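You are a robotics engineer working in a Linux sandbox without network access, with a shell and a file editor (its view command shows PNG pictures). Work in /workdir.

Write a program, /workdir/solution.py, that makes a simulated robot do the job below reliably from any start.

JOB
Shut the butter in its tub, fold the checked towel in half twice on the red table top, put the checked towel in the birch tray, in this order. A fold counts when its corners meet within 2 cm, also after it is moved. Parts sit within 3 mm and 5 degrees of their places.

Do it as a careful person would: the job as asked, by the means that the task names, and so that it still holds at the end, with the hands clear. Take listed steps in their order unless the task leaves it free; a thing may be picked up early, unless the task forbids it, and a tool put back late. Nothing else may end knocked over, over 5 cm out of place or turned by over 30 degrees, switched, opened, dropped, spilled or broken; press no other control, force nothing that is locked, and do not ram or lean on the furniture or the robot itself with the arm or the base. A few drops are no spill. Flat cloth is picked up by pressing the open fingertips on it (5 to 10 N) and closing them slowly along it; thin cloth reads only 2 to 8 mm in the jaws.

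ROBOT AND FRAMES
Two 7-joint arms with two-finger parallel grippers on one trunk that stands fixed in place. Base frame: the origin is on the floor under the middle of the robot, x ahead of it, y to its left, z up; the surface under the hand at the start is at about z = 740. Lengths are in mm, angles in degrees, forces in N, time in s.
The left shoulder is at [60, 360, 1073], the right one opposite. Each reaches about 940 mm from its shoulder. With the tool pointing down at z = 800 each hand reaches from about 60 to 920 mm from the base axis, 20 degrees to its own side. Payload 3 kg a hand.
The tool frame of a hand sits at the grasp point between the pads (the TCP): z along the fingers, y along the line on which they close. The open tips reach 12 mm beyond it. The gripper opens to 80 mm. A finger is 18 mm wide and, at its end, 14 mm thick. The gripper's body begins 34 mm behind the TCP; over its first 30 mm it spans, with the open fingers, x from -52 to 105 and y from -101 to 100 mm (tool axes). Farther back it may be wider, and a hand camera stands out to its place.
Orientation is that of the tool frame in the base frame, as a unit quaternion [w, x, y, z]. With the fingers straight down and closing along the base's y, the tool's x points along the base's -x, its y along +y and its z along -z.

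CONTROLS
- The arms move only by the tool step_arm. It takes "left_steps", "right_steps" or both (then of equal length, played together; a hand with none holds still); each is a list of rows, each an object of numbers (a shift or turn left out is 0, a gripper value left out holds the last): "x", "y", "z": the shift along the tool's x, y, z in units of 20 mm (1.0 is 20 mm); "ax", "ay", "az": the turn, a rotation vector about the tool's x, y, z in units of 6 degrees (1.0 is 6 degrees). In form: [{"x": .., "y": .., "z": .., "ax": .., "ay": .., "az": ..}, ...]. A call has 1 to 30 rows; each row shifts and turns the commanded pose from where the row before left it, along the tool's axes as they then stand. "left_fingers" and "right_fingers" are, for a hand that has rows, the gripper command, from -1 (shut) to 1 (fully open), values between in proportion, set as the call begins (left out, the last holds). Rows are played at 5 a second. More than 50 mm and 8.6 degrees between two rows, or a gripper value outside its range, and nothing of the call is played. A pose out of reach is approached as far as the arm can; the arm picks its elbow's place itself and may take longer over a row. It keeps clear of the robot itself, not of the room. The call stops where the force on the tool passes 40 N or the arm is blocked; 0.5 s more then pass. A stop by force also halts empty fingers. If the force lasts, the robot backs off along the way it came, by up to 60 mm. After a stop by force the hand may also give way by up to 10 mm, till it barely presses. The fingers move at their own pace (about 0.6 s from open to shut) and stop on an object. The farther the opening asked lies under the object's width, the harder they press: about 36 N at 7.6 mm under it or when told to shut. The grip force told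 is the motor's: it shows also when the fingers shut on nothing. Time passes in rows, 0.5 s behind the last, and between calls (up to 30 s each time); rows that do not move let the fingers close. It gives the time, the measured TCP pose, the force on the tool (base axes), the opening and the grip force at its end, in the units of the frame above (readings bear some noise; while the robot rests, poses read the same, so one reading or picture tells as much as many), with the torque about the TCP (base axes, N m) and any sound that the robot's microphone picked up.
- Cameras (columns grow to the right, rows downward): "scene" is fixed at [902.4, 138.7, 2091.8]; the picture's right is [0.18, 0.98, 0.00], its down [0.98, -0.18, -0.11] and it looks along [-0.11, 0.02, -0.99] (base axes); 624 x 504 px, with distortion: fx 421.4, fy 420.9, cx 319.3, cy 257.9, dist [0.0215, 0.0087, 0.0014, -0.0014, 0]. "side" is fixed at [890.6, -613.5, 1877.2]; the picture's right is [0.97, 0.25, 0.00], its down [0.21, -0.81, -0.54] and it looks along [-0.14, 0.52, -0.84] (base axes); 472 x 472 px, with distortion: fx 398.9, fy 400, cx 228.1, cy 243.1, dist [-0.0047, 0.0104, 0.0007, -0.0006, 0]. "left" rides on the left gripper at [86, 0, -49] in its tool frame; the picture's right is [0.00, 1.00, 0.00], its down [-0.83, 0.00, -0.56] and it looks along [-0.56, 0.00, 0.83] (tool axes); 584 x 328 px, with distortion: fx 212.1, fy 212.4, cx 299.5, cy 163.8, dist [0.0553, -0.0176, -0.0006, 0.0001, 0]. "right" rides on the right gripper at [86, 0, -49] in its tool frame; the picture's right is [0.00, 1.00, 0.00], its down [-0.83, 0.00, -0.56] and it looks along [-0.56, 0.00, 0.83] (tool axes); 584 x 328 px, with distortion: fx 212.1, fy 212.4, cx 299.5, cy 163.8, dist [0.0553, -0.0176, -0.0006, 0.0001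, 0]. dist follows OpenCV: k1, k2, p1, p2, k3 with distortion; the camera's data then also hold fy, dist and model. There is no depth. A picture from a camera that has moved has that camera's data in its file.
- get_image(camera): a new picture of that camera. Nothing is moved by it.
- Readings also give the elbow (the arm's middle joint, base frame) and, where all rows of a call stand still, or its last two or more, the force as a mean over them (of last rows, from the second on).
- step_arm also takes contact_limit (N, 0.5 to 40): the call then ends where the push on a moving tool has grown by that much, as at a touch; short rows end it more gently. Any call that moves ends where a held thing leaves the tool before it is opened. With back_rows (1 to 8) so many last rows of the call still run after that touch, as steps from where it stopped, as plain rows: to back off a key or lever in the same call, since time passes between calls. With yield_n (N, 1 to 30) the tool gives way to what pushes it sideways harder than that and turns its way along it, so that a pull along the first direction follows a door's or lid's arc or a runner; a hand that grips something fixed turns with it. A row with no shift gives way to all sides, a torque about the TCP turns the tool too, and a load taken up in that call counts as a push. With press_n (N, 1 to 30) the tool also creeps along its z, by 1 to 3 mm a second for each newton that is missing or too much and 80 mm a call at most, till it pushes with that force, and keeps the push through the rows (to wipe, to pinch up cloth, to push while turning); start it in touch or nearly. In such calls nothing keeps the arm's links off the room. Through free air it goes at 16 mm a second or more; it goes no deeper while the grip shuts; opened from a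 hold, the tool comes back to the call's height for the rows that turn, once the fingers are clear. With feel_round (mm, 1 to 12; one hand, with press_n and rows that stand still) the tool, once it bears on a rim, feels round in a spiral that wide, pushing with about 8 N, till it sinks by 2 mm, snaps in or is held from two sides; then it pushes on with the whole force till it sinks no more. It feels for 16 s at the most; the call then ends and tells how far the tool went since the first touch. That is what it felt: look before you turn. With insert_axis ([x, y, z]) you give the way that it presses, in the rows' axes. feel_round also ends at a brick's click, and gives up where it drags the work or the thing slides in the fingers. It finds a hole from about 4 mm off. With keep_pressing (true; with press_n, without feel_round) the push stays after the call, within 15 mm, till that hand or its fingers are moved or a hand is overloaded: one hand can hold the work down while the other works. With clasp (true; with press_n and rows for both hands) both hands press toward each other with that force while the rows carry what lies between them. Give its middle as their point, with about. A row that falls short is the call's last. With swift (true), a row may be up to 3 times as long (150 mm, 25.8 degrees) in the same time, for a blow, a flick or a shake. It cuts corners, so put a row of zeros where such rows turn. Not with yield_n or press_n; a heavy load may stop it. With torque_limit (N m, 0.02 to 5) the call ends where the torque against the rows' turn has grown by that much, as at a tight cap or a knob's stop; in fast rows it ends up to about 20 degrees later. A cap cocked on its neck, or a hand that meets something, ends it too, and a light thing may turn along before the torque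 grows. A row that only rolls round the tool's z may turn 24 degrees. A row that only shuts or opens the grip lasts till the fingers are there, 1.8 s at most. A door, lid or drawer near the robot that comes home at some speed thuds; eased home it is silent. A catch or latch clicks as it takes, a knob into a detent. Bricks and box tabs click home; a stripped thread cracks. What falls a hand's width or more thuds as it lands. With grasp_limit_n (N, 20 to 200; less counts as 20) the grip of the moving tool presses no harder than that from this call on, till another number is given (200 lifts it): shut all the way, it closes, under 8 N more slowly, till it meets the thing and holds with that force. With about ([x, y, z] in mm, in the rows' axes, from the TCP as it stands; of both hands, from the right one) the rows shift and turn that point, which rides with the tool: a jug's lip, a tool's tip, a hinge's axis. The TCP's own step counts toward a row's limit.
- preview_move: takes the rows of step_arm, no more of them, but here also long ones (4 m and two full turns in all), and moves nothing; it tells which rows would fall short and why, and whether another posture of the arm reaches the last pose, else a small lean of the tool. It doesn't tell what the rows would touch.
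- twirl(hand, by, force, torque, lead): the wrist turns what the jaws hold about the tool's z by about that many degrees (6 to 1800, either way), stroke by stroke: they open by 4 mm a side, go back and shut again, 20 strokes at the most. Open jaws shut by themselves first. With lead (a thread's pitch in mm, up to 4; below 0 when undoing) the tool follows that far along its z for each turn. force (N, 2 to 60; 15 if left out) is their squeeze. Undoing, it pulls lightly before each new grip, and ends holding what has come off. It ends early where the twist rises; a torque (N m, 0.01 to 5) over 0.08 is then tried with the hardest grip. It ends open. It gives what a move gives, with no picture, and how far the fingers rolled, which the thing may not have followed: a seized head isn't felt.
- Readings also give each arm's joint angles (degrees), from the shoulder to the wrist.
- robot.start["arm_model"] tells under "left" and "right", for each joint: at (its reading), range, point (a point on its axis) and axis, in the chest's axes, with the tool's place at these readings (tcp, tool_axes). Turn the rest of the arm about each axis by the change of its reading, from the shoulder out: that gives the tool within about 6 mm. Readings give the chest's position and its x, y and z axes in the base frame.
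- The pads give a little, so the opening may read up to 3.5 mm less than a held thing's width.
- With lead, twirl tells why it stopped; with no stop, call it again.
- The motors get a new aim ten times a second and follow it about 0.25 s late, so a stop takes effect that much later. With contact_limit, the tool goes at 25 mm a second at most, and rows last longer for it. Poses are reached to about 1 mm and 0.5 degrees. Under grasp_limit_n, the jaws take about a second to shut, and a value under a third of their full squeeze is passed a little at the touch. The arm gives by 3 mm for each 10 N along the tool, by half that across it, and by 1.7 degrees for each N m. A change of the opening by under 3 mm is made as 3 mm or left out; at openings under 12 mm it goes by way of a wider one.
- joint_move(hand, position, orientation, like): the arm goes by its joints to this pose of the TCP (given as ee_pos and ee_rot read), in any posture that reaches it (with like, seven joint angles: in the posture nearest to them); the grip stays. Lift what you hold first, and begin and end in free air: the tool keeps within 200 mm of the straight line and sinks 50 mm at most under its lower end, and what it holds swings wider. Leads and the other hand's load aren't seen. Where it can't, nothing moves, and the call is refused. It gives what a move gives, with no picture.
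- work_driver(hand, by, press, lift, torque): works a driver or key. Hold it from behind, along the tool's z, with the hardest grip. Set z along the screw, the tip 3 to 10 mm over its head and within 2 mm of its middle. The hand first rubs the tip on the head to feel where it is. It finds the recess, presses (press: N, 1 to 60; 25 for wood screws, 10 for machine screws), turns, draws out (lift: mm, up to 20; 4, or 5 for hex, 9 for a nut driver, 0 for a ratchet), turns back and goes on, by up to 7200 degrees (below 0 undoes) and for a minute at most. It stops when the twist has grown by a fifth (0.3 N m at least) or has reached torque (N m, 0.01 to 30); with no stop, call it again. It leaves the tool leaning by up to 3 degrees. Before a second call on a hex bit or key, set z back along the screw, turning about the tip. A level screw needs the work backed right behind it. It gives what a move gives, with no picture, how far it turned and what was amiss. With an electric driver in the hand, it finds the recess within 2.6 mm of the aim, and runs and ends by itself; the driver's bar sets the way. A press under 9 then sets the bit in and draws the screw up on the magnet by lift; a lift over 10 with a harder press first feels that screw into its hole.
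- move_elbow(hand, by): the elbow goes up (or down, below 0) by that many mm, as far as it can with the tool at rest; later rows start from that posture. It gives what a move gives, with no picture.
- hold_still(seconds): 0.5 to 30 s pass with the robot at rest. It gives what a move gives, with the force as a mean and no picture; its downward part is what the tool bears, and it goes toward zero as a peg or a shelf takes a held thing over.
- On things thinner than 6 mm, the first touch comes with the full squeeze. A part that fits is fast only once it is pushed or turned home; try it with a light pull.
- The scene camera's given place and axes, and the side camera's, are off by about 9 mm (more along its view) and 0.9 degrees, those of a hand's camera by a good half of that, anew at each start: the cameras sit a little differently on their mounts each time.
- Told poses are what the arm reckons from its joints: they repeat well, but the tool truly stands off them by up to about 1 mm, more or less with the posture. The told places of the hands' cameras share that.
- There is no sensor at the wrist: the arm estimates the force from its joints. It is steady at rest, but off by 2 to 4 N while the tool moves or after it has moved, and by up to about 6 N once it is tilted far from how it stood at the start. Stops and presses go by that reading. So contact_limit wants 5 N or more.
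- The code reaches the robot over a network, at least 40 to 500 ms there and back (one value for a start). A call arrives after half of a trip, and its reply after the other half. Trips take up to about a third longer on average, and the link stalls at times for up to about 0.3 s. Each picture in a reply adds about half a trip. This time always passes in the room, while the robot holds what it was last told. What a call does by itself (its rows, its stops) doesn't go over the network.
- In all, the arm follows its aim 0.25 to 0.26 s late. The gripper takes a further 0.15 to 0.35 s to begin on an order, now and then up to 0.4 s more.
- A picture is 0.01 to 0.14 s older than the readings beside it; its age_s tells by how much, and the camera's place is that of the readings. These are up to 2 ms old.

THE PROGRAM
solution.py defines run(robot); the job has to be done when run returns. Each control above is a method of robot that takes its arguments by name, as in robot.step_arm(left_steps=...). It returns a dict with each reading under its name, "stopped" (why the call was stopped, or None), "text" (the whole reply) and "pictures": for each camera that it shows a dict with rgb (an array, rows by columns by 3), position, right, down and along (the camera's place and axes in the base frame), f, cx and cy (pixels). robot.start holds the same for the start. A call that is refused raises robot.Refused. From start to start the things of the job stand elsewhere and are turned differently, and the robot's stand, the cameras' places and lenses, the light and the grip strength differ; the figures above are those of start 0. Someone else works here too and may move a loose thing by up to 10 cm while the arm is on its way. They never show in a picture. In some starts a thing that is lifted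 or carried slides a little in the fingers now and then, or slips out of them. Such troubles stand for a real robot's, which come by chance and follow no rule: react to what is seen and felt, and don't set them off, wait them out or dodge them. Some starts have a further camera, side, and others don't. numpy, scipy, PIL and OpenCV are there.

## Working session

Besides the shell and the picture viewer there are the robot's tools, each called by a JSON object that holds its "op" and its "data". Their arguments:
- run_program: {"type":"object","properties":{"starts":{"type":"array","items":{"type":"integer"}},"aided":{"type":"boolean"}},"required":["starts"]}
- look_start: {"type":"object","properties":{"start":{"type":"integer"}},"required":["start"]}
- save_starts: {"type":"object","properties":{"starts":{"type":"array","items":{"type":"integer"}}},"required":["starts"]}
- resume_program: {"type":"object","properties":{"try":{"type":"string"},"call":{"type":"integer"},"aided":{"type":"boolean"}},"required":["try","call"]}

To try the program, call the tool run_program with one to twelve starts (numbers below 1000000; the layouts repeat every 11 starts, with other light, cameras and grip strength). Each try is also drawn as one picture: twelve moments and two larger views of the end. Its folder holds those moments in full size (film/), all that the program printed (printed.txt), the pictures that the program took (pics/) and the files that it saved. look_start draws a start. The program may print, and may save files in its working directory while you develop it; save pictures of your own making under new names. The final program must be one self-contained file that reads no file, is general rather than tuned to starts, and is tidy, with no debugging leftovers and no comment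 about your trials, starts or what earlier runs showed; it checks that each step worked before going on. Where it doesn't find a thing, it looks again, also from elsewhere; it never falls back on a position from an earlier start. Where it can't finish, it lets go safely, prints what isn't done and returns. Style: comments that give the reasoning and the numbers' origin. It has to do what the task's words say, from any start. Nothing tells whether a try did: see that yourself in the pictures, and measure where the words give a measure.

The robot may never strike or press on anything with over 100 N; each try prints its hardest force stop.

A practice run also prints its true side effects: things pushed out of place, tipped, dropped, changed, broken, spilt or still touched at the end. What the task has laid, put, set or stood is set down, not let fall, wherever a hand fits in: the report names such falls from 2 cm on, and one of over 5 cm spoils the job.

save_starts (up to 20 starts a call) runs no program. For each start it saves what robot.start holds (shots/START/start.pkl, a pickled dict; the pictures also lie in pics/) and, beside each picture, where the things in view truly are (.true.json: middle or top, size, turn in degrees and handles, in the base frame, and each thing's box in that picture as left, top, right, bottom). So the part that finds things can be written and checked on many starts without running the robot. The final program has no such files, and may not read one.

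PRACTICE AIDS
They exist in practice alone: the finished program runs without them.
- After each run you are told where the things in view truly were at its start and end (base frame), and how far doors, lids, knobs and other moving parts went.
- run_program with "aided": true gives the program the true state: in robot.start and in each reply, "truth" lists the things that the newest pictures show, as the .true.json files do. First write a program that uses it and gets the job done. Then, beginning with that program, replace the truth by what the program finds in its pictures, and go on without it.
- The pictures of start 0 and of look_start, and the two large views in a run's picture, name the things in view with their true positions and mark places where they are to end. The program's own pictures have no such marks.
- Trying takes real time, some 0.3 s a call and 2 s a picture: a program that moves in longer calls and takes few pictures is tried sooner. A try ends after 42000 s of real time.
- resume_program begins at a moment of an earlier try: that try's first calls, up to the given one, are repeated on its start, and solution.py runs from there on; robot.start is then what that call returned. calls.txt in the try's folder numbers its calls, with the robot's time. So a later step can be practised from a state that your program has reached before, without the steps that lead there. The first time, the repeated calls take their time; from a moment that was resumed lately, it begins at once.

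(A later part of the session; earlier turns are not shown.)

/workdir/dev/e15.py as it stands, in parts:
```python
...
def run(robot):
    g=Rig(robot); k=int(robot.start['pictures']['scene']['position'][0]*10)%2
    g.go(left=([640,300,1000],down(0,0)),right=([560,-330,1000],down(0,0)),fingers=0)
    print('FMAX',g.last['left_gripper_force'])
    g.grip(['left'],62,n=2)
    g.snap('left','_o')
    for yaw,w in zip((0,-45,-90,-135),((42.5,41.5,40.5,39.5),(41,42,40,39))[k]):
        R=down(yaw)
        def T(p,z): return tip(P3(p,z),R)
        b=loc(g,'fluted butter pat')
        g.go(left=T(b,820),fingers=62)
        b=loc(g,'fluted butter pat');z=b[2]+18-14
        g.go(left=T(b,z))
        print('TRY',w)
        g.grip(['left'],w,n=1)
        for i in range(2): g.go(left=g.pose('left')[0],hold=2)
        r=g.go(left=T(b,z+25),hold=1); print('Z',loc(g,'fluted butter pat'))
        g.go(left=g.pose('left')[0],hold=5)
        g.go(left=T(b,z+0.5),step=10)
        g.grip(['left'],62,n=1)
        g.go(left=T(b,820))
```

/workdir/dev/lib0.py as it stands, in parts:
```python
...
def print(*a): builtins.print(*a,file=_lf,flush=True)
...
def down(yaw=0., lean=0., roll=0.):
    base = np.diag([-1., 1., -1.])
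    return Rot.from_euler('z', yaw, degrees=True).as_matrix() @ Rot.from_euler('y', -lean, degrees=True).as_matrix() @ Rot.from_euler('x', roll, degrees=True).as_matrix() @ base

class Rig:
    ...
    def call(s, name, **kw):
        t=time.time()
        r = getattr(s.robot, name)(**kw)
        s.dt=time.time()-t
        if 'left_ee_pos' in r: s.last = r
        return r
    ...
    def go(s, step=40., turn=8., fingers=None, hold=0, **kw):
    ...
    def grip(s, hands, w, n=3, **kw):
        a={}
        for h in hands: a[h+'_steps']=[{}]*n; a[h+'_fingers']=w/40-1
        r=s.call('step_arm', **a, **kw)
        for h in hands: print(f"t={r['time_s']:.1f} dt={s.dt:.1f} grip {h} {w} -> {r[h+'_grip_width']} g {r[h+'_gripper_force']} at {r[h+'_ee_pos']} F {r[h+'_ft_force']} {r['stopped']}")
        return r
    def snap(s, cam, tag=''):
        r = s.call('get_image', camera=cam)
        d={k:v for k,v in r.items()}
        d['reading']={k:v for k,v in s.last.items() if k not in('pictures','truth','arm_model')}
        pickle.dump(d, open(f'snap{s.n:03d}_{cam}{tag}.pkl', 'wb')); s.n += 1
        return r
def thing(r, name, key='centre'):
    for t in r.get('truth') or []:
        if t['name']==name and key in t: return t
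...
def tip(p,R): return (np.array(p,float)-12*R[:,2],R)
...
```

```bash
cd /workdir; for d in runs/017_*; do echo $d $(grep FMAX $d/log.txt); python - $d <<'E'
import sys,re
L=open(sys.argv[1]+'/log.txt').read().split('TRY')[1:]
for b in L:
    ls=b.strip().split('\n'); o=[]
    for l in ls[1:]:
        m=re.search(r'-> ([\d.]+) g ([\d.]+)',l) or re.search(r' w ([\d.]+) g ([\d.]+)',l)
        if m: o.append(m.group(1)+'/'+m.group(2))
        elif l.startswith('Z'): o.append('Z'+l.split()[-1][:3])
        elif 'STOP' in l: o.append('STOP:'+('left' if 'held' in l else 'F'))
    print('  ',ls[0],' '.join(o[:9]))
E
done
```

```text
runs/017_start12 FMAX 32.3
   42.5 41.0/8.7 41.0/7.8 41.0/8.1 41.0/8.4 Z791 41.0/8.3 41.0/8.1 61.9/0.0 61.9/0.1
   41.5 42.0/5.4 42.0/4.8 42.0/5.3 42.0/4.7 Z791 42.0/4.9 42.0/4.7 62.1/0.1 62.1/0.0
   40.5 41.1/6.0 41.1/6.3 41.1/6.1 41.3/6.2 Z791 41.3/6.8 41.3/6.6 62.2/0.1 62.2/0.0
   39.5 41.1/7.8 41.1/8.1 41.1/8.1 41.1/8.5 Z791 41.1/7.5 41.1/8.5 62.2/0.0 62.2/0.0
runs/017_start21 FMAX 15.6
   42.5 42.3/10.5 STOP:left 40.2/15.2 40.2/14.1 40.2/15.2 Z791 40.2/14.2 40.2/15.5 61.9/0.0
   41.5 42.7/3.3 42.7/3.6 42.7/3.5 42.7/3.0 Z791 42.7/3.1 42.7/3.4 61.6/0.2 61.6/0.1
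   40.5 42.3/3.0 42.3/3.4 42.3/3.4 42.3/3.3 Z791 42.3/3.3 42.3/3.6 62.3/0.1 62.3/0.0
   39.5 42.0/4.9 42.0/5.2 42.0/5.0 42.0/5.2 Z790 42.0/5.2 42.0/5.0 61.9/0.0 61.9/0.2
runs/017_start22 FMAX 28.4
   42.5 37.0/15.8 42.6/0.2 42.6/0.1 42.6/0.1 Z766 42.6/0.0 42.6/0.1 61.6/0.1 61.6/0.1
   41.5 40.6/4.7 40.3/4.3 40.3/3.8 40.3/4.1 Z791 40.3/4.4 40.3/4.1 62.4/0.0 62.4/0.0
   40.5 41.7/4.8 41.7/4.7 41.7/4.7 41.7/4.6 Z791 41.7/4.5 41.7/4.9 61.6/0.1 61.6/0.1
   39.5 35.0/20.0 39.2/0.0 39.2/0.5 39.2/0.1 Z766 39.2/0.0 39.2/0.1 62.2/0.1 62.2/0.0
runs/017_start24 FMAX 17.3
   41 42.7/3.7 42.7/4.3 42.7/4.0 42.7/3.9 Z791 42.7/3.7 42.7/3.6 61.6/0.1 61.6/0.0
   42 42.7/2.4 42.7/2.4 42.7/2.6 42.7/2.5 Z792 42.7/2.7 42.7/2.7 61.9/0.0 61.9/0.0
   40 42.3/5.1 42.3/5.1 42.3/5.4 42.3/5.0 Z790 42.3/5.6 42.3/5.0 62.3/0.0 62.3/0.0
   39 41.6/6.9 41.6/6.8 41.6/7.3 41.6/6.7 Z791 41.6/7.2 41.6/6.8 62.6/0.0 62.6/0.1
runs/017_start25 FMAX 26.1
   42.5 42.0/8.1 STOP:left 42.5/1.0 42.7/0.1 42.7/0.0 Z766 42.7/0.0 42.7/0.1 61.7/0.0
   41.5 42.0/0.5 42.0/1.1 42.0/1.2 42.0/1.3 Z791 42.0/1.2 42.0/0.7 61.9/0.1 61.9/0.1
   40.5 41.8/7.2 41.5/6.7 41.5/7.2 41.5/7.0 Z792 41.5/7.1 41.5/6.5 61.7/0.1 61.7/0.1
   39.5 40.6/3.1 40.6/3.6 40.6/3.5 40.6/3.6 Z791 40.6/3.0 40.6/3.4 61.7/0.1 61.7/0.1
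runs/017_start27 FMAX 17.3
   42.5 43.1/2.2 43.1/1.8 43.1/2.3 43.1/2.2 Z791 43.1/1.9 43.1/1.8 62.0/0.1 62.0/0.0
   41.5 42.2/3.5 42.2/3.2 42.2/4.2 42.2/3.1 Z791 42.2/3.6 42.2/3.4 62.3/0.1 62.3/0.1
   40.5 41.9/5.8 41.9/5.6 41.9/5.9 41.9/5.4 Z792 41.9/4.7 41.9/5.1 62.0/0.1 62.0/0.1
   39.5 41.2/6.4 41.2/6.8 41.2/6.0 41.2/6.9 Z792 41.2/7.0 41.2/5.8 62.3/0.1 62.3/0.2
runs/017_start28 FMAX 17.2
   41 42.2/3.9 42.2/3.5 42.2/3.6 42.2/3.4 Z792 42.2/4.0 42.2/3.1 62.3/0.1 62.3/0.0
   42 43.3/2.0 42.9/2.1 42.9/2.1 42.9/2.3 Z791 42.9/2.6 42.9/2.1 61.9/0.0 61.9/0.0
   40 42.2/4.6 42.2/4.0 42.2/4.6 42.2/4.0 Z792 42.2/4.7 42.2/4.0 61.9/0.0 61.9/0.0
   39 41.4/7.4 41.4/7.0 41.4/7.4 41.4/7.1 Z792 41.4/7.1 41.4/7.4 62.3/0.1 62.3/0.1
runs/017_start30 FMAX 14.2
   42.5 43.2/1.5 43.2/2.1 43.2/1.5 43.2/1.8 Z790 43.2/2.4 43.2/1.8 62.2/0.1 62.2/0.1
   41.5 42.8/3.1 42.8/3.2 42.8/3.2 STOP:left 41.1/0.1 Z766 41.1/0.0 40.8/0.0 62.2/0.0
   40.5 42.2/4.2 42.2/4.6 42.2/4.5 42.2/4.5 Z790 42.2/4.8 42.2/4.6 62.2/0.0 62.2/0.0
   39.5 41.8/5.2 41.8/5.7 41.8/5.4 STOP:left 39.8/0.0 Z765 39.8/0.2 STOP:F 39.8/0.0
runs/017_start34 FMAX 22.3
   42.5 42.9/2.3 42.9/1.9 42.9/1.9 42.6/1.7 Z789 42.6/1.9 42.9/2.8 61.7/0.1 61.7/0.1
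   41.5 42.9/3.3 42.9/3.0 42.9/3.0 42.9/3.1 Z791 42.9/3.1 42.9/2.6 62.0/0.1 62.0/0.1
   40.5 42.2/3.7 42.2/3.8 42.2/4.0 42.2/3.1 Z790 42.2/3.6 42.2/3.8 62.0/0.1 62.0/0.1
   39.5 41.6/7.7 41.6/6.7 41.6/7.0 41.6/6.9 Z791 41.6/6.7 41.6/7.1 61.7/0.2 61.7/0.1
runs/017_start35 FMAX 28.9
   41 42.1/5.4 42.1/5.3 42.1/5.0 42.1/5.3 Z792 42.1/5.2 42.1/4.9 61.9/0.1 61.9/0.2
   42 42.5/2.6 42.5/2.5 42.5/2.4 42.5/2.4 Z791 42.5/2.1 42.5/1.8 61.6/0.1 61.6/0.0
   40 41.4/7.5 41.4/7.1 41.4/7.7 41.4/7.3 Z791 41.4/7.1 41.4/6.7 62.3/0.1 62.3/0.1
   39 41.0/6.5 41.0/7.3 41.0/6.9 41.0/7.4 Z791 41.0/6.4 41.0/7.1 62.3/0.0 62.3/0.0
runs/017_start36 FMAX 21.7
   42.5 43.4/2.2 43.4/2.3 43.4/2.1 43.4/2.2 Z791 43.4/2.3 43.4/2.2 62.2/0.1 62.2/0.0
   41.5 42.4/3.1 42.4/2.8 42.4/3.3 42.4/3.0 Z791 42.4/2.8 42.6/3.9 62.4/0.0 62.4/0.0
   40.5 42.2/4.7 42.2/5.0 42.2/5.3 42.2/5.2 Z791 42.2/4.6 42.2/5.0 62.2/0.1 62.2/0.0
   39.5 41.4/6.5 41.4/7.1 41.4/6.3 41.4/5.8 Z791 41.4/6.6 41.4/7.2 62.6/0.0 62.6/0.0
runs/017_start37 FMAX 14.5
   42.5 42.6/2.9 42.6/3.1 42.6/3.0 42.6/3.2 Z791 42.6/2.8 42.6/3.2 62.6/0.1 62.6/0.2
   41.5 41.8/7.2 STOP:left 40.3/17.1 38.6/14.0 38.6/15.0 Z791 38.6/14.3 38.6/13.7 61.5/0.1
   40.5 38.9/16.4 38.0/14.9 38.0/15.5 38.0/15.2 Z791 38.0/14.7 38.0/14.9 62.1/0.1 62.1/0.1
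   39.5 40.9/6.2 40.9/6.0 40.9/6.0 40.9/5.8 Z791 40.9/5.7 40.9/6.4 62.1/0.0 62.1/0.1
```

```bash
cd /workdir; sed -i 's/)%2$/)%3/; s/((42.5,41.5,40.5,39.5),(41,42,40,39))\[k\]/[(39.5,38.5,37.5)[k]]*6/; s/zip((0,-45,-90,-135)/zip((0,-60,-120,-30,-90,-150)/; s/for i in range(2): g.go/for i in range(1): g.go/' dev/e15.py; cat dev/e15.py; cat dev/lib0.py dev/e15.py > solution.py; cat > dev/gs.py <<'E'
import sys,re,glob
for d in sorted(glob.glob(f'runs/{sys.argv[1]}_*')):
    t=open(d+'/log.txt').read(); print(d,re.search('FMAX.*',t).group(0))
    for b in t.split('TRY')[1:]:
        ls=b.strip().split('\n'); o=[]
        for l in ls[1:]:
            m=re.search(r'-> ([\d.]+) g ([\d.]+)',l) or re.search(r' w ([\d.]+) g ([\d.]+)',l)
            if m: o.append(m.group(1)+'/'+m.group(2))
            elif l.startswith('Z'): o.append('Z'+l.split()[-1][:3])
            elif 'STOP' in l: o.append('STOP:'+('left' if 'held' in l else 'F'))
        print('  ',ls[0],' '.join(o[:5]))
E
```

```text
def P3(p,z): return np.array([p[0],p[1],z])
def loc(g,n):
    return np.array(thing(g.last,n)['centre'])
def run(robot):
    g=Rig(robot); k=int(robot.start['pictures']['scene']['position'][0]*10)%3
    g.go(left=([640,300,1000],down(0,0)),right=([560,-330,1000],down(0,0)),fingers=0)
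    print('FMAX',g.last['left_gripper_force'])
    g.grip(['left'],62,n=2)
    g.snap('left','_o')
    for yaw,w in zip((0,-60,-120,-30,-90,-150),[(39.5,38.5,37.5)[k]]*6):
        R=down(yaw)
        def T(p,z): return tip(P3(p,z),R)
        b=loc(g,'fluted butter pat')
        g.go(left=T(b,820),fingers=62)
        b=loc(g,'fluted butter pat');z=b[2]+18-14
        g.go(left=T(b,z))
        print('TRY',w)
        g.grip(['left'],w,n=1)
        for i in range(1): g.go(left=g.pose('left')[0],hold=2)
        r=g.go(left=T(b,z+25),hold=1); print('Z',loc(g,'fluted butter pat'))
        g.go(left=g.pose('left')[0],hold=5)
        g.go(left=T(b,z+0.5),step=10)
        g.grip(['left'],62,n=1)
        g.go(left=T(b,820))
```

{"op": "run_program", "data": {"starts": [22,25,37,12,40,41,42,43,44,45,46,47], "aided": true}}

```text
start 22: the program ran to its end; ended at 76 s after 57 calls; force stops 0; side effects: fresh butter broken; picture: runs/018_start22/film.png
truly, at the start (base frame, mm): butter tub middle [840.0, 356.0, 770.0], turned -112.0 degrees; fluted butter pat middle [579.0, 287.0, 766.0], turned -77.0 degrees; butter tub lid middle [704.0, 378.0, 759.0], turned -96.0 degrees; checked towel middle [780.0, -5.0, 742.0], its own corners [[631.0, -233.0, 741.0], [929.0, -232.0, 741.0], [933.0, 224.0, 741.0], [625.0, 224.0, 741.0]], 98% lying open; red table top top [820.0, -55.0, 740.0], turned -90.0 degrees; birch tray top [799.0, -399.0, 745.0], turned -93.0 degrees; birch tray middle [799.0, -399.0, 754.0], turned -93.0 degrees
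truly, at the end (base frame, mm): butter tub middle [840.0, 356.0, 770.0], turned -112.0 degrees; fluted butter pat middle [582.0, 279.0, 765.0], turned -99.0 degrees; butter tub lid middle [704.0, 378.0, 759.0], turned -96.0 degrees; checked towel middle [780.0, -5.0, 742.0], its own corners [[631.0, -233.0, 741.0], [929.0, -232.0, 741.0], [933.0, 224.0, 741.0], [625.0, 224.0, 741.0]], 98% lying open; red table top top [820.0, -55.0, 740.0], turned -90.0 degrees; birch tray top [799.0, -399.0, 745.0], turned -93.0 degrees; round butter board middle [579.0, 287.0, 744.0], turned -77.0 degrees; birch tray middle [799.0, -399.0, 754.0], turned -93.0 degrees

start 25: the program ran to its end; ended at 95 s after 57 calls; force stops 0; side effects: none; picture: runs/018_start25/film.png
truly, at the start (base frame, mm): butter tub middle [850.0, 339.0, 770.0], turned -54.0 degrees; fluted butter pat middle [592.0, 304.0, 766.0], turned -72.0 degrees; butter tub lid middle [711.0, 342.0, 759.0], turned -90.0 degrees; checked towel middle [780.0, -5.0, 742.0], its own corners [[631.0, -233.0, 741.0], [929.0, -232.0, 741.0], [933.0, 224.0, 741.0], [625.0, 224.0, 741.0]], 98% lying open; red table top top [820.0, -55.0, 740.0], turned -90.0 degrees; birch tray top [765.0, -398.0, 745.0], turned -99.0 degrees; birch tray middle [765.0, -398.0, 754.0], turned -99.0 degrees
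truly, at the end (base frame, mm): butter tub middle [850.0, 339.0, 770.0], turned -54.0 degrees; fluted butter pat middle [592.0, 303.0, 766.0], turned -73.0 degrees; butter tub lid middle [711.0, 342.0, 759.0], turned -90.0 degrees; checked towel middle [780.0, -5.0, 742.0], its own corners [[631.0, -233.0, 741.0], [929.0, -232.0, 741.0], [933.0, 224.0, 741.0], [625.0, 224.0, 741.0]], 98% lying open; red table top top [820.0, -55.0, 740.0], turned -90.0 degrees; birch tray top [765.0, -398.0, 745.0], turned -99.0 degrees; round butter board middle [592.0, 304.0, 744.0], turned -72.0 degrees; birch tray middle [765.0, -398.0, 754.0], turned -99.0 degrees

start 37: the program ran to its end; ended at 79 s after 57 calls; force stops 0; side effects: none; picture: runs/018_start37/film.png
truly, at the start (base frame, mm): butter tub middle [853.0, 336.0, 770.0], turned -69.0 degrees; fluted butter pat middle [583.0, 374.0, 766.0], turned -94.0 degrees; butter tub lid middle [711.0, 365.0, 759.0], turned -83.0 degrees; checked towel middle [780.0, -5.0, 742.0], its own corners [[631.0, -233.0, 741.0], [929.0, -232.0, 741.0], [933.0, 224.0, 741.0], [625.0, 224.0, 741.0]], 98% lying open; red table top top [820.0, -55.0, 740.0], turned -90.0 degrees; birch tray top [728.0, -390.0, 745.0], turned -76.0 degrees; round butter board middle [583.0, 374.0, 744.0], turned -94.0 degrees; birch tray middle [728.0, -390.0, 754.0], turned -76.0 degrees
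truly, at the end (base frame, mm): butter tub middle [853.0, 336.0, 770.0], turned -69.0 degrees; fluted butter pat middle [582.0, 372.0, 766.0], turned -98.0 degrees; butter tub lid middle [711.0, 365.0, 759.0], turned -83.0 degrees; checked towel middle [780.0, -5.0, 742.0], its own corners [[631.0, -233.0, 741.0], [929.0, -232.0, 741.0], [933.0, 224.0, 741.0], [625.0, 224.0, 741.0]], 98% lying open; red table top top [820.0, -55.0, 740.0], turned -90.0 degrees; birch tray top [728.0, -390.0, 745.0], turned -76.0 degrees; round butter board middle [582.0, 374.0, 744.0], turned -94.0 degrees; birch tray middle [728.0, -390.0, 754.0], turned -76.0 degrees

start 12: the program ran to its end; ended at 79 s after 57 calls; force stops 0; side effects: none; picture: runs/018_start12/film.png
truly, at the start (base frame, mm): butter tub middle [860.0, 335.0, 770.0], turned -53.0 degrees; fluted butter pat middle [580.0, 341.0, 766.0], turned -80.0 degrees; butter tub lid middle [719.0, 302.0, 759.0], turned -82.0 degrees; checked towel middle [780.0, -5.0, 742.0], its own corners [[631.0, -233.0, 741.0], [929.0, -232.0, 741.0], [933.0, 224.0, 741.0], [625.0, 224.0, 741.0]], 98% lying open; red table top top [820.0, -55.0, 740.0], turned -90.0 degrees; birch tray top [810.0, -401.0, 745.0], turned -84.0 degrees; round butter board middle [580.0, 341.0, 744.0], turned -80.0 degrees; birch tray middle [810.0, -401.0, 754.0], turned -84.0 degrees
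truly, at the end (base frame, mm): butter tub middle [860.0, 335.0, 770.0], turned -53.0 degrees; fluted butter pat middle [583.0, 345.0, 766.0], turned -82.0 degrees; butter tub lid middle [719.0, 302.0, 759.0], turned -82.0 degrees; checked towel middle [780.0, -5.0, 742.0], its own corners [[631.0, -233.0, 741.0], [929.0, -232.0, 741.0], [933.0, 224.0, 741.0], [625.0, 224.0, 741.0]], 98% lying open; red table top top [820.0, -55.0, 740.0], turned -90.0 degrees; birch tray top [810.0, -401.0, 745.0], turned -84.0 degrees; round butter board middle [580.0, 341.0, 744.0], turned -80.0 degrees; birch tray middle [810.0, -401.0, 754.0], turned -84.0 degrees

start 40: the program ran to its end; ended at 99 s after 57 calls; force stops 0; side effects: none; picture: runs/018_start40/film.png
truly, at the start (base frame, mm): butter tub middle [840.0, 325.0, 770.0], turned -83.0 degrees; fluted butter pat middle [571.0, 274.0, 766.0], turned -89.0 degrees; butter tub lid middle [688.0, 344.0, 759.0], turned -103.0 degrees; checked towel middle [780.0, -5.0, 742.0], its own corners [[631.0, -233.0, 741.0], [929.0, -232.0, 741.0], [933.0, 224.0, 741.0], [625.0, 224.0, 741.0]], 98% lying open; red table top top [820.0, -55.0, 740.0], turned -90.0 degrees; birch tray top [740.0, -403.0, 745.0], turned -84.0 degrees; round butter board middle [571.0, 274.0, 744.0], turned -89.0 degrees
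truly, at the end (base frame, mm): butter tub middle [840.0, 325.0, 770.0], turned -83.0 degrees; fluted butter pat middle [570.0, 263.0, 766.0], turned -94.0 degrees; butter tub lid middle [688.0, 344.0, 759.0], turned -103.0 degrees; checked towel middle [780.0, -5.0, 742.0], its own corners [[631.0, -233.0, 741.0], [929.0, -232.0, 741.0], [933.0, 224.0, 741.0], [625.0, 224.0, 741.0]], 98% lying open; red table top top [820.0, -55.0, 740.0], turned -90.0 degrees; birch tray top [740.0, -403.0, 745.0], turned -84.0 degrees; round butter board middle [571.0, 274.0, 744.0], turned -89.0 degrees; birch tray middle [740.0, -403.0, 754.0], turned -84.0 degrees

start 41: the program ran to its end; ended at 86 s after 57 calls; force stops 0; side effects: none; picture: runs/018_start41/film.png
truly, at the start (base frame, mm): butter tub middle [862.0, 368.0, 770.0], turned -68.0 degrees; fluted butter pat middle [590.0, 306.0, 766.0], turned -119.0 degrees; butter tub lid middle [729.0, 362.0, 759.0], turned -79.0 degrees; checked towel middle [780.0, -5.0, 742.0], its own corners [[631.0, -233.0, 741.0], [929.0, -232.0, 741.0], [933.0, 224.0, 741.0], [625.0, 224.0, 741.0]], 98% lying open; red table top top [820.0, -55.0, 740.0], turned -90.0 degrees; birch tray top [692.0, -371.0, 745.0], turned -87.0 degrees; birch tray middle [692.0, -371.0, 754.0], turned -87.0 degrees
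truly, at the end (base frame, mm): butter tub middle [862.0, 368.0, 770.0], turned -68.0 degrees; fluted butter pat middle [590.0, 304.0, 766.0], turned -119.0 degrees; butter tub lid middle [729.0, 362.0, 759.0], turned -79.0 degrees; checked towel middle [780.0, -5.0, 742.0], its own corners [[631.0, -233.0, 741.0], [929.0, -232.0, 741.0], [933.0, 224.0, 741.0], [625.0, 224.0, 741.0]], 98% lying open; red table top top [820.0, -55.0, 740.0], turned -90.0 degrees; birch tray top [692.0, -371.0, 745.0], turned -87.0 degrees; round butter board middle [590.0, 306.0, 744.0], turned -119.0 degrees; birch tray middle [692.0, -371.0, 754.0], turned -87.0 degrees

start 42: the program ran to its end; ended at 84 s after 57 calls; force stops 0; side effects: none; picture: runs/018_start42/film.png
truly, at the start (base frame, mm): butter tub middle [830.0, 351.0, 770.0], turned -97.0 degrees; fluted butter pat middle [599.0, 314.0, 766.0], turned -98.0 degrees; butter tub lid middle [710.0, 330.0, 759.0], turned -90.0 degrees; checked towel middle [780.0, -5.0, 742.0], its own corners [[631.0, -233.0, 741.0], [929.0, -232.0, 741.0], [933.0, 224.0, 741.0], [625.0, 224.0, 741.0]], 98% lying open; red table top top [820.0, -55.0, 740.0], turned -90.0 degrees; birch tray top [769.0, -420.0, 745.0], turned -89.0 degrees; round butter board middle [599.0, 314.0, 744.0], turned -98.0 degrees; birch tray middle [769.0, -420.0, 754.0], turned -89.0 degrees
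truly, at the end (base frame, mm): butter tub middle [830.0, 351.0, 770.0], turned -97.0 degrees; fluted butter pat middle [601.0, 315.0, 766.0], turned -99.0 degrees; butter tub lid middle [710.0, 330.0, 759.0], turned -90.0 degrees; checked towel middle [780.0, -5.0, 742.0], its own corners [[631.0, -233.0, 741.0], [929.0, -232.0, 741.0], [933.0, 224.0, 741.0], [625.0, 224.0, 741.0]], 98% lying open; red table top top [820.0, -55.0, 740.0], turned -90.0 degrees; birch tray top [769.0, -420.0, 745.0], turned -89.0 degrees; round butter board middle [599.0, 315.0, 744.0], turned -98.0 degrees; birch tray middle [769.0, -420.0, 754.0], turned -89.0 degrees

start 43: the program ran to its end; ended at 95 s after 57 calls; force stops 0; side effects: none; picture: runs/018_start43/film.png
truly, at the start (base frame, mm): butter tub middle [851.0, 370.0, 770.0], turned -109.0 degrees; fluted butter pat middle [590.0, 354.0, 766.0], turned -101.0 degrees; butter tub lid middle [724.0, 372.0, 759.0], turned -87.0 degrees; checked towel middle [780.0, -5.0, 742.0], its own corners [[631.0, -233.0, 741.0], [929.0, -232.0, 741.0], [933.0, 224.0, 741.0], [625.0, 224.0, 741.0]], 98% lying open; red table top top [820.0, -55.0, 740.0], turned -90.0 degrees; birch tray top [769.0, -416.0, 745.0], turned -88.0 degrees; round butter board middle [590.0, 354.0, 744.0], turned -101.0 degrees; birch tray middle [769.0, -416.0, 754.0], turned -88.0 degrees
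truly, at the end (base frame, mm): butter tub middle [851.0, 370.0, 770.0], turned -109.0 degrees; fluted butter pat middle [590.0, 355.0, 766.0], turned -102.0 degrees; butter tub lid middle [724.0, 372.0, 759.0], turned -87.0 degrees; checked towel middle [780.0, -5.0, 742.0], its own corners [[631.0, -233.0, 741.0], [929.0, -232.0, 741.0], [933.0, 224.0, 741.0], [625.0, 224.0, 741.0]], 98% lying open; red table top top [820.0, -55.0, 740.0], turned -90.0 degrees; birch tray top [769.0, -416.0, 745.0], turned -88.0 degrees; round butter board middle [590.0, 354.0, 744.0], turned -101.0 degrees; birch tray middle [769.0, -416.0, 754.0], turned -88.0 degrees

start 44: the program ran to its end; ended at 89 s after 57 calls; force stops 0; side effects: fresh butter broken; picture: runs/018_start44/film.png
truly, at the start (base frame, mm): butter tub middle [840.0, 356.0, 770.0], turned -112.0 degrees; fluted butter pat middle [579.0, 287.0, 766.0], turned -77.0 degrees; butter tub lid middle [704.0, 378.0, 759.0], turned -96.0 degrees; checked towel middle [780.0, -5.0, 742.0], its own corners [[631.0, -233.0, 741.0], [929.0, -232.0, 741.0], [933.0, 224.0, 741.0], [625.0, 224.0, 741.0]], 98% lying open; red table top top [820.0, -55.0, 740.0], turned -90.0 degrees; birch tray top [799.0, -399.0, 745.0], turned -93.0 degrees; round butter board middle [579.0, 287.0, 744.0], turned -77.0 degrees
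truly, at the end (base frame, mm): butter tub middle [840.0, 356.0, 770.0], turned -112.0 degrees; fluted butter pat middle [567.0, 299.0, 764.0], turned -76.0 degrees; butter tub lid middle [704.0, 378.0, 759.0], turned -96.0 degrees; checked towel middle [780.0, -5.0, 742.0], its own corners [[631.0, -233.0, 741.0], [929.0, -232.0, 741.0], [933.0, 224.0, 741.0], [625.0, 224.0, 741.0]], 98% lying open; red table top top [820.0, -55.0, 740.0], turned -90.0 degrees; birch tray top [799.0, -399.0, 745.0], turned -93.0 degrees; round butter board middle [579.0, 287.0, 744.0], turned -77.0 degrees; birch tray middle [799.0, -399.0, 754.0], turned -93.0 degrees

start 45: the program ran to its end; ended at 91 s after 57 calls; force stops 0; side effects: none; picture: runs/018_start45/film.png
truly, at the start (base frame, mm): butter tub middle [860.0, 335.0, 770.0], turned -53.0 degrees; fluted butter pat middle [580.0, 341.0, 766.0], turned -80.0 degrees; butter tub lid middle [719.0, 302.0, 759.0], turned -82.0 degrees; checked towel middle [780.0, -5.0, 742.0], its own corners [[631.0, -233.0, 741.0], [929.0, -232.0, 741.0], [933.0, 224.0, 741.0], [625.0, 224.0, 741.0]], 98% lying open; red table top top [820.0, -55.0, 740.0], turned -90.0 degrees; birch tray top [810.0, -401.0, 745.0], turned -84.0 degrees; birch tray middle [810.0, -401.0, 754.0], turned -84.0 degrees
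truly, at the end (base frame, mm): butter tub middle [860.0, 335.0, 770.0], turned -53.0 degrees; fluted butter pat middle [579.0, 342.0, 766.0], turned -81.0 degrees; butter tub lid middle [719.0, 302.0, 759.0], turned -82.0 degrees; checked towel middle [780.0, -5.0, 742.0], its own corners [[631.0, -233.0, 741.0], [929.0, -232.0, 741.0], [933.0, 224.0, 741.0], [625.0, 224.0, 741.0]], 98% lying open; red table top top [820.0, -55.0, 740.0], turned -90.0 degrees; birch tray top [810.0, -401.0, 745.0], turned -84.0 degrees; round butter board middle [580.0, 341.0, 744.0], turned -80.0 degrees; birch tray middle [810.0, -401.0, 754.0], turned -84.0 degrees

start 46: the program ran to its end; ended at 80 s after 57 calls; force stops 0; side effects: none; picture: runs/018_start46/film.png
truly, at the start (base frame, mm): butter tub middle [848.0, 311.0, 770.0], turned -70.0 degrees; fluted butter pat middle [583.0, 322.0, 766.0], turned -89.0 degrees; butter tub lid middle [713.0, 372.0, 759.0], turned -81.0 degrees; checked towel middle [780.0, -5.0, 742.0], its own corners [[631.0, -233.0, 741.0], [929.0, -232.0, 741.0], [933.0, 224.0, 741.0], [625.0, 224.0, 741.0]], 98% lying open; red table top top [820.0, -55.0, 740.0], turned -90.0 degrees; birch tray top [711.0, -382.0, 745.0], turned -92.0 degrees; birch tray middle [711.0, -382.0, 754.0], turned -92.0 degrees; round butter board middle [583.0, 322.0, 744.0], turned -89.0 degrees
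truly, at the end (base frame, mm): butter tub middle [848.0, 311.0, 770.0], turned -70.0 degrees; fluted butter pat middle [582.0, 322.0, 766.0], turned -88.0 degrees; butter tub lid middle [713.0, 372.0, 759.0], turned -81.0 degrees; checked towel middle [780.0, -5.0, 742.0], its own corners [[631.0, -233.0, 741.0], [929.0, -232.0, 741.0], [933.0, 224.0, 741.0], [625.0, 224.0, 741.0]], 98% lying open; red table top top [820.0, -55.0, 740.0], turned -90.0 degrees; birch tray top [711.0, -382.0, 745.0], turned -92.0 degrees; round butter board middle [583.0, 322.0, 744.0], turned -89.0 degrees; birch tray middle [711.0, -382.0, 754.0], turned -92.0 degrees

start 47: the program ran to its end; ended at 75 s after 57 calls; force stops 0; side effects: fresh butter broken; picture: runs/018_start47/film.png
truly, at the start (base frame, mm): butter tub middle [850.0, 339.0, 770.0], turned -54.0 degrees; fluted butter pat middle [592.0, 304.0, 766.0], turned -72.0 degrees; butter tub lid middle [711.0, 342.0, 759.0], turned -90.0 degrees; checked towel middle [780.0, -5.0, 742.0], its own corners [[631.0, -233.0, 741.0], [929.0, -232.0, 741.0], [933.0, 224.0, 741.0], [625.0, 224.0, 741.0]], 98% lying open; red table top top [820.0, -55.0, 740.0], turned -90.0 degrees; birch tray top [765.0, -398.0, 745.0], turned -99.0 degrees; round butter board middle [592.0, 304.0, 744.0], turned -72.0 degrees; birch tray middle [765.0, -398.0, 754.0], turned -99.0 degrees
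truly, at the end (base frame, mm): butter tub middle [850.0, 339.0, 770.0], turned -54.0 degrees; fluted butter pat middle [590.0, 304.0, 766.0], turned -71.0 degrees; butter tub lid middle [711.0, 342.0, 759.0], turned -90.0 degrees; checked towel middle [780.0, -5.0, 742.0], its own corners [[631.0, -233.0, 741.0], [929.0, -232.0, 741.0], [933.0, 224.0, 741.0], [625.0, 224.0, 741.0]], 98% lying open; red table top top [820.0, -55.0, 740.0], turned -90.0 degrees; birch tray top [765.0, -398.0, 745.0], turned -99.0 degrees; round butter board middle [592.0, 304.0, 744.0], turned -72.0 degrees; birch tray middle [765.0, -398.0, 754.0], turned -99.0 degrees
```

```bash
cd /workdir; python dev/gs.py 018
```

```text
runs/018_start12 FMAX 32.3
   39.5 40.6/9.3 40.6/9.1 40.6/9.4 Z791 40.6/9.6
   39.5 41.3/7.0 41.5/7.1 41.5/7.3 Z791 41.5/7.2
   39.5 41.1/7.8 41.1/8.0 41.1/8.5 Z790 41.1/8.5
   39.5 41.1/7.8 41.1/8.4 41.1/7.9 Z791 41.1/8.2
   39.5 41.0/7.9 41.0/8.2 41.0/7.5 Z791 41.0/8.5
   39.5 41.0/9.2 41.0/8.9 41.0/9.0 Z791 41.0/9.3
runs/018_start22 FMAX 28.4
   38.5 38.9/12.5 STOP:left 33.9/18.5 38.4/0.0 Z766
   38.5 39.2/3.0 39.5/3.6 39.5/3.7 Z789 39.5/3.4
   38.5 40.3/7.3 40.3/7.0 40.3/6.8 Z790 40.3/7.3
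   38.5 38.4/0.1 38.4/0.2 38.1/0.1 Z765 38.1/0.1
   38.5 40.3/7.2 40.3/7.3 40.3/6.9 Z790 40.3/7.5
   38.5 39.5/4.2 39.5/4.5 39.5/5.0 Z791 39.5/4.9
runs/018_start25 FMAX 26.1
   38.5 40.8/11.9 40.8/12.0 40.8/11.3 Z792 40.8/11.5
   38.5 40.6/11.2 40.6/11.5 40.6/11.6 Z790 40.6/11.8
   38.5 40.8/9.7 40.8/9.6 40.8/9.1 Z792 40.8/9.1
   38.5 40.6/10.9 40.6/11.3 40.6/11.0 Z792 40.6/11.0
   38.5 40.6/11.6 40.8/11.4 40.8/12.2 Z792 40.8/11.7
   38.5 40.6/11.7 40.6/11.7 40.6/11.5 Z791 40.6/11.5
runs/018_start37 FMAX 14.5
   39.5 41.2/6.3 41.2/5.9 41.2/6.0 Z791 41.2/6.4
   39.5 41.2/7.6 41.2/6.5 41.2/6.9 Z791 41.2/6.9
   39.5 41.5/7.3 41.5/7.0 41.5/6.9 Z792 41.5/6.3
   39.5 41.5/6.7 41.2/6.2 41.2/6.5 Z791 41.2/6.3
   39.5 41.2/6.7 41.2/6.0 41.2/6.9 Z792 41.2/6.5
   39.5 41.2/7.6 41.2/6.3 41.2/6.0 Z791 41.2/6.5
runs/018_start40 FMAX 22.2
   39.5 41.8/7.6 41.8/7.7 41.8/7.7 Z790 41.8/7.3
   39.5 41.4/7.6 41.4/7.5 41.4/7.2 Z791 41.4/7.5
   39.5 41.8/6.4 41.8/6.0 STOP:left 40.0/0.0 Z766
   39.5 41.4/6.7 41.4/7.1 41.4/6.6 Z791 41.4/6.7
   39.5 41.8/6.5 41.8/6.7 41.8/6.0 Z790 41.8/6.7
   39.5 41.8/7.1 41.8/6.7 41.8/7.4 Z790 41.8/7.5
runs/018_start41 FMAX 22.3
   39.5 41.2/8.8 41.2/8.9 41.2/9.1 Z791 41.2/8.9
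   39.5 41.2/9.4 41.2/9.8 41.2/9.1 Z792 41.2/9.4
   39.5 41.2/9.4 41.2/8.7 41.2/9.5 Z790 41.2/9.0
   39.5 41.3/9.1 41.3/9.2 41.3/9.2 Z792 41.3/9.3
   39.5 41.2/8.3 41.2/8.5 41.2/8.7 Z792 41.2/8.6
   39.5 41.2/9.1 41.2/9.0 41.2/9.2 Z792 41.2/9.3
runs/018_start42 FMAX 22.4
   39.5 41.3/7.8 41.3/7.9 41.3/7.3 Z792 41.3/7.6
   39.5 41.6/7.4 41.6/7.4 41.6/7.2 Z791 41.6/7.0
   39.5 41.6/8.2 41.6/7.1 41.6/7.8 Z791 41.6/7.8
   39.5 41.6/8.6 41.6/7.7 41.6/8.1 Z792 41.6/8.0
   39.5 41.6/6.4 41.6/6.9 41.6/6.9 Z791 41.6/6.6
   39.5 41.6/7.9 41.6/7.6 41.6/7.6 Z791 41.6/8.0
runs/018_start43 FMAX 34.3
   38.5 40.5/12.4 40.5/11.9 40.5/12.2 Z791 40.5/12.4
   38.5 40.8/11.8 40.8/11.6 40.8/11.8 Z792 40.8/12.3
   38.5 40.8/12.0 40.8/12.4 40.8/12.1 Z792 40.8/12.0
   38.5 40.8/12.0 40.8/11.4 40.8/12.0 Z791 40.8/12.3
   38.5 40.5/11.6 40.5/12.2 40.5/11.0 Z791 40.5/11.5
   38.5 40.8/11.8 40.8/11.8 40.8/11.9 Z790 40.8/12.4
runs/018_start44 FMAX 23.9
   38.5 41.1/7.6 41.1/7.6 41.1/7.8 Z790 41.1/7.3
   38.5 40.8/8.6 40.8/8.0 40.8/8.5 Z791 40.8/8.4
   38.5 40.8/7.7 40.8/7.5 STOP:left 38.5/0.0 Z766
   38.5 40.8/7.3 40.8/6.9 40.8/7.4 Z789 40.8/6.6
   38.5 41.1/7.5 41.1/7.8 41.1/7.6 Z788 41.1/8.4
   38.5 41.1/7.9 41.1/8.2 41.1/7.9 Z789 41.1/7.9
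runs/018_start45 FMAX 15.4
   38.5 40.7/9.0 40.7/8.8 40.7/8.8 Z790 40.7/9.0
   38.5 41.0/9.2 41.0/9.4 41.0/8.8 Z790 41.0/8.9
   38.5 41.0/9.8 41.0/9.8 41.0/9.5 Z790 41.0/9.8
   38.5 40.7/9.6 40.7/10.0 40.7/9.8 Z791 40.7/9.7
   38.5 40.7/8.9 40.7/8.8 41.0/9.5 Z791 40.7/9.1
   38.5 41.0/8.5 40.7/9.7 40.7/10.6 Z790 40.7/10.4
runs/018_start46 FMAX 19.1
   39.5 41.6/5.4 41.6/5.8 41.6/5.6 Z792 41.6/5.6
   39.5 41.6/5.2 41.6/5.4 41.6/4.9 Z792 41.6/4.9
   39.5 41.6/5.6 41.6/5.1 41.6/5.8 Z791 41.6/4.9
   39.5 41.6/5.6 41.6/5.5 41.6/5.4 Z792 41.6/5.4
   39.5 41.6/5.7 41.6/6.4 41.6/5.7 Z791 41.6/5.8
   39.5 41.6/5.0 41.6/5.6 41.6/5.4 Z792 41.6/5.1
runs/018_start47 FMAX 31.2
   39.5 38.6/12.0 38.6/12.9 38.6/12.0 Z791 38.6/12.5
   39.5 36.2/25.0 39.4/0.0 39.4/0.1 Z766 39.4/0.0
   39.5 34.6/19.3 40.0/0.0 40.0/0.0 Z766 40.0/0.2
   39.5 40.0/0.0 40.0/0.3 40.0/0.1 Z766 40.0/0.2
   39.5 40.0/0.0 40.0/0.1 40.0/0.1 Z766 40.0/0.1
   39.5 40.0/0.1 40.0/0.0 40.0/0.0 Z766 40.0/0.0
```

```bash
cd /workdir; for d in runs/015_*; do echo $d $(grep VARIANT $d/log.txt) $(grep -E "grip left" $d/log.txt | head -1| sed -E 's/t=[0-9.]+ dt=[0-9.]+ grip left //; s/ at .*//') $(grep -A3 "ST gripped" $d/log.txt | grep "left at" | head -1| sed -E 's/.* w /w /'); done; sed -n 1,22p runs/018_start22/log.txt; sed -n 1,14p runs/018_start47/log.txt;  sed -n 1,14p runs/018_start44/log.txt; P=runs/015_start27/pics; ls $P/*left.png | tr '\n' ' '
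```

```text
runs/015_start12 VARIANT {'dz': 10, 'op': 4} 0 -> 36.2 g 17.7 w 36.2 g 17.8
runs/015_start20 VARIANT {'dz': 14, 'op': 4} 0 -> 39.6 g 17.9 w 39.6 g 17.5
runs/015_start21 VARIANT {'dz': 10, 'op': 4} 0 -> 38.1 g 17.9 w 38.1 g 18.1
runs/015_start22 VARIANT {'dz': 14, 'op': 8} 0 -> 36.4 g 17.8 w 34.7 g 17.4
runs/015_start24 VARIANT {'dz': 18, 'op': 8} 0 -> 39.2 g 21.0 w 38.8 g 21.2
runs/015_start25 VARIANT {'dz': 14, 'op': 8} 0 -> 36.0 g 16.9 w 35.3 g 17.6
runs/015_start26 VARIANT {'dz': 10, 'op': 4} 0 -> 37.4 g 17.0 w 36.8 g 18.2
runs/015_start27 VARIANT {'dz': 10, 'op': 4} 0 -> 33.8 g 18.9 w 33.8 g 18.9
runs/015_start28 VARIANT {'dz': 18, 'op': 8} 0 -> 35.7 g 18.9 w 35.7 g 19.1
runs/015_start29 VARIANT {'dz': 10, 'op': 4} 0 -> 38.4 g 16.9 w 38.4 g 17.1
runs/015_start30 VARIANT {'dz': 18, 'op': 4} 0 -> 37.7 g 18.2 w 37.7 g 18.1
runs/015_start34 VARIANT {'dz': 10, 'op': 4} 0 -> 38.9 g 15.7 w 38.9 g 14.4
t=3.2 dt=9.7 left at [639.8 300.2 999.3] err [-0.2  0.2 -0.7] 0.3 F [-0.7, 0.5, -0.2] w 0.0 g 28.4 
t=3.2 dt=9.7 right at [ 559.2 -330.2 1000.1] err [-0.8 -0.2  0.1] 0.3 F [-1.1, -0.3, 0.7] w 0.0 g 29.5 
FMAX 28.4
t=4.8 dt=4.5 grip left 62 -> 61.9 g 0.0 at [640.2, 300.9, 999.2] F [-0.2, -0.3, -0.2] None
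t=6.4 dt=7.3 left at [578.4 286.3 832.6] err [-0.6 -0.7  0.6] 0.5 F [-0.6, 0.7, 0.2] w 61.9 g 0.0 
t=7.3 dt=5.6 left at [579.4 287.8 781.7] err [ 0.4  0.8 -0.3] 0.4 F [-0.8, -0.5, 0.5] w 61.9 g 0.1 
TRY 38.5
t=8.5 dt=6.8 grip left 38.5 -> 38.9 g 12.5 at [579.5, 287.8, 781.7] F [-0.3, -0.8, 0.5] None
STOP stopped in row 1 (left hand): the held thing left the tool; the commanded pose is now the measured one
t=9.0 dt=3.1 left at [579.4 287.9 781.7] err [-0.1  0.1  0. ] 0.0 F [-0.3, -0.7, 0.6] w 33.9 g 18.5 
t=10.0 dt=5.0 left at [578.7 287.1 806.9] err [-0.3  0.1 -0.1] 0.2 F [-0.3, 0.4, -0.8] w 38.4 g 0.0 
Z [575. 288. 766.]
t=11.8 dt=6.8 left at [578.8 287.  806.8] err [ 0.1 -0.1 -0.1] 0.1 F [-0.3, 0.4, -0.8] w 38.4 g 0.1 
t=12.9 dt=5.8 left at [580.5 287.  790.1] err [1.5 0.  7.6] 0.6 F [-2.9, 0.6, 16.9] w 38.6 g 0.4 
t=15.3 dt=10.9 grip left 62 -> 62.4 g 0.0 at [581.0, 286.6, 791.6] F [-0.5, -0.1, 1.0] None
t=16.3 dt=3.4 left at [577.4 288.3 822.4] err [-1.6  1.3 -9.6] 0.6 F [0.3, 0.2, -2.0] w 62.4 g 0.0 
t=18.4 dt=7.5 left at [576.9 287.  832.4] err [-0.1  0.   0.4] 0.4 F [-0.4, 0.3, 0.0] w 62.4 g 0.1 
t=19.4 dt=4.1 left at [577.5 285.7 781.4] err [ 0.5 -1.3  0.4] 0.3 F [-0.1, 0.8, 0.5] w 62.4 g 0.0 
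TRY 38.5
t=20.5 dt=4.1 grip left 38.5 -> 39.2 g 3.0 at [577.0, 287.1, 781.1] F [0.3, 0.5, -0.2] None
t=21.7 dt=5.5 left at [577.  287.1 781.1] err [0. 0. 0.] 0.0 F [0.4, 0.5, -0.2] w 39.5 g 3.6 
t=22.6 dt=4.4 left at [576.6 286.2 805.5] err [-0.4 -0.8 -0.5] 0.3 F [-0.2, 0.5, -0.7] w 39.5 g 3.7 
t=1.4 dt=4.8 left at [ 639.7  300.2 1000.5] err [-0.3  0.2  0.5] 0.0 F [-1.7, 0.0, -1.9] w 0.0 g 31.2 
t=1.4 dt=4.8 right at [ 559.5 -330.9 1000.8] err [-0.5 -0.9  0.8] 0.4 F [-0.8, 1.0, 0.5] w 0.0 g 31.1 
FMAX 31.2
t=2.8 dt=4.8 grip left 62 -> 61.6 g 0.0 at [640.2, 299.4, 999.8] F [-1.8, 0.4, -2.4] None
t=4.5 dt=4.4 left at [591.8 304.1 831.9] err [-0.2  0.1 -0.1] 0.2 F [0.9, 0.0, 0.0] w 61.6 g 0.1 
t=5.6 dt=3.6 left at [591.8 304.1 782.6] err [-0.2  0.1  0.6] 0.1 F [0.6, -0.9, 1.1] w 61.6 g 0.1 
TRY 39.5
t=6.9 dt=8.8 grip left 39.5 -> 38.6 g 12.0 at [591.8, 304.1, 782.1] F [0.5, -1.0, 1.3] stopped in row 1 (left hand): the held thing left the tool; the commanded pose is now the measured one
t=8.1 dt=7.7 left at [591.8 304.1 782.1] err [0. 0. 0.] 0.0 F [0.5, -1.1, 1.4] w 38.6 g 12.9 
t=9.2 dt=6.1 left at [592.  304.1 806.9] err [ 0.   0.1 -0.1] 0.1 F [0.9, 0.2, -3.0] w 38.6 g 12.0 
Z [592. 304. 791.]
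t=11.1 dt=9.4 left at [591.9 304.  806.8] err [-0.1 -0.1 -0.1] 0.0 F [0.8, 0.2, -3.0] w 38.6 g 12.5 
t=12.3 dt=8.4 left at [592.2 303.3 782.2] err [ 0.2 -0.7 -0.3] 0.2 F [-1.3, -0.2, -0.5] w 38.6 g 12.0 
t=13.5 dt=4.8 grip left 62 -> 61.8 g 0.0 at [591.8, 303.6, 782.6] F [-0.8, 0.1, 0.2] None
t=1.9 dt=7.6 left at [ 639.7  300.1 1000. ] err [-0.3  0.1  0. ] 0.0 F [-2.6, 0.4, -0.6] w 0.0 g 23.9 
t=1.9 dt=7.6 right at [ 559.9 -330.3 1000.3] err [-0.1 -0.3  0.3] 0.3 F [0.6, 1.9, 0.3] w 0.0 g 23.3 
FMAX 23.9
t=3.7 dt=5.3 grip left 62 -> 61.6 g 0.1 at [639.8, 299.6, 999.7] F [-2.7, 0.2, -0.5] None
t=6.0 dt=5.7 left at [578.7 286.9 832.5] err [-0.3 -0.1  0.5] 0.1 F [-1.6, 0.4, 0.9] w 61.6 g 0.1 
t=7.2 dt=5.1 left at [579.5 287.  782.9] err [0.5 0.  0.9] 0.1 F [-1.7, -1.3, 0.1] w 61.6 g 0.0 
TRY 38.5
t=8.6 dt=5.9 grip left 38.5 -> 41.1 g 7.6 at [579.3, 287.1, 782.7] F [-1.3, -0.6, -0.4] None
t=10.0 dt=7.1 left at [579.3 287.1 782.7] err [0. 0. 0.] 0.0 F [-1.4, -0.6, -0.4] w 41.1 g 7.6 
t=11.2 dt=5.8 left at [578.8 287.2 806.7] err [-0.2  0.2 -0.3] 0.1 F [-1.7, -1.0, -1.5] w 41.1 g 7.8 
Z [578. 287. 790.]
t=13.2 dt=9.7 left at [578.8 287.1 806.6] err [ 0.  -0.1 -0.1] 0.0 F [-1.8, -1.0, -1.4] w 41.1 g 7.3 
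t=14.6 dt=7.8 left at [579.3 286.7 782.5] err [ 0.3 -0.3  0. ] 0.1 F [-0.6, -0.4, 1.5] w 41.1 g 7.5 
t=16.0 dt=6.9 grip left 62 -> 61.9 g 0.0 at [579.3, 286.9, 782.5] F [-0.4, -0.2, 1.0] None
runs/015_start27/pics/000_left.png runs/015_start27/pics/002_left.png runs/015_start27/pics/006_left.png runs/015_start27/pics/010_left.png runs/015_start27/pics/013_left.png runs/015_start27/pics/017_left.png runs/015_start27/pics/021_left.png runs/015_start27/pics/024_left.png runs/015_start27/pics/030_left.png runs/015_start27/pics/033_left.png runs/015_start27/pics/035_left.png runs/015_start27/pics/038_left.png runs/015_start27/pics/043_left.png runs/015_start27/pics/045_left.png runs/015_start27/pics/051_left.png runs/015_start27/pics/054_left.png runs/015_start27/pics/061_left.png 
```

```bash
cd /workdir; cat > dev/e16.py <<'E'
def P3(p,z): return np.array([p[0],p[1],z])
def loc(g,n):
    return np.array(thing(g.last,n)['centre'])
def series(g,w,n=4,move=False,**kw):
    t0=g.last['time_s']; o=[]
    r=g.call('step_arm',left_steps=[{'x':0.01}] if move else [{}],left_fingers=w/40-1,**kw)
    for i in range(n):
        o.append(f"{r['time_s']-t0:.1f}:{r['left_grip_width']}/{r['left_gripper_force']}"+('!' if r['stopped'] else ''))
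        if i<n-1: r=g.call('hold_still',seconds=0.5)
    print('SER',w,move,kw,' '.join(o))
def run(robot):
    g=Rig(robot)
    g.go(left=([640,300,1000],down(0,0)),right=([560,-330,1000],down(0,0)),fingers=45)
    g.snap('left','_o')
    R=down(0)
    def T(p,z): return tip(P3(p,z),R)
    l=loc(g,'butter tub lid')
    g.go(left=T(l,820));l=loc(g,'butter tub lid');g.go(left=T(l,763))
    for mv in (False,True):
        for w in (27.5,26.5,25.5,24.5,22.5):
            series(g,w,move=mv); g.grip(['left'],45,n=1)
    g.go(left=T(l,840),fingers=62)
    for yaw in (0,-60,-120):
        R=down(yaw)
        b=loc(g,'fluted butter pat')
        g.go(left=T(b,830),fingers=62)
        b=loc(g,'fluted butter pat');z=b[2]+18-14
        g.go(left=T(b,z))
        series(g,38.5,n=6,move=True)
        g.grip(['left'],62,n=1)
        g.go(left=T(b,830))
E
cat dev/lib0.py dev/e16.py > solution.py
```

```text
(no output)
```

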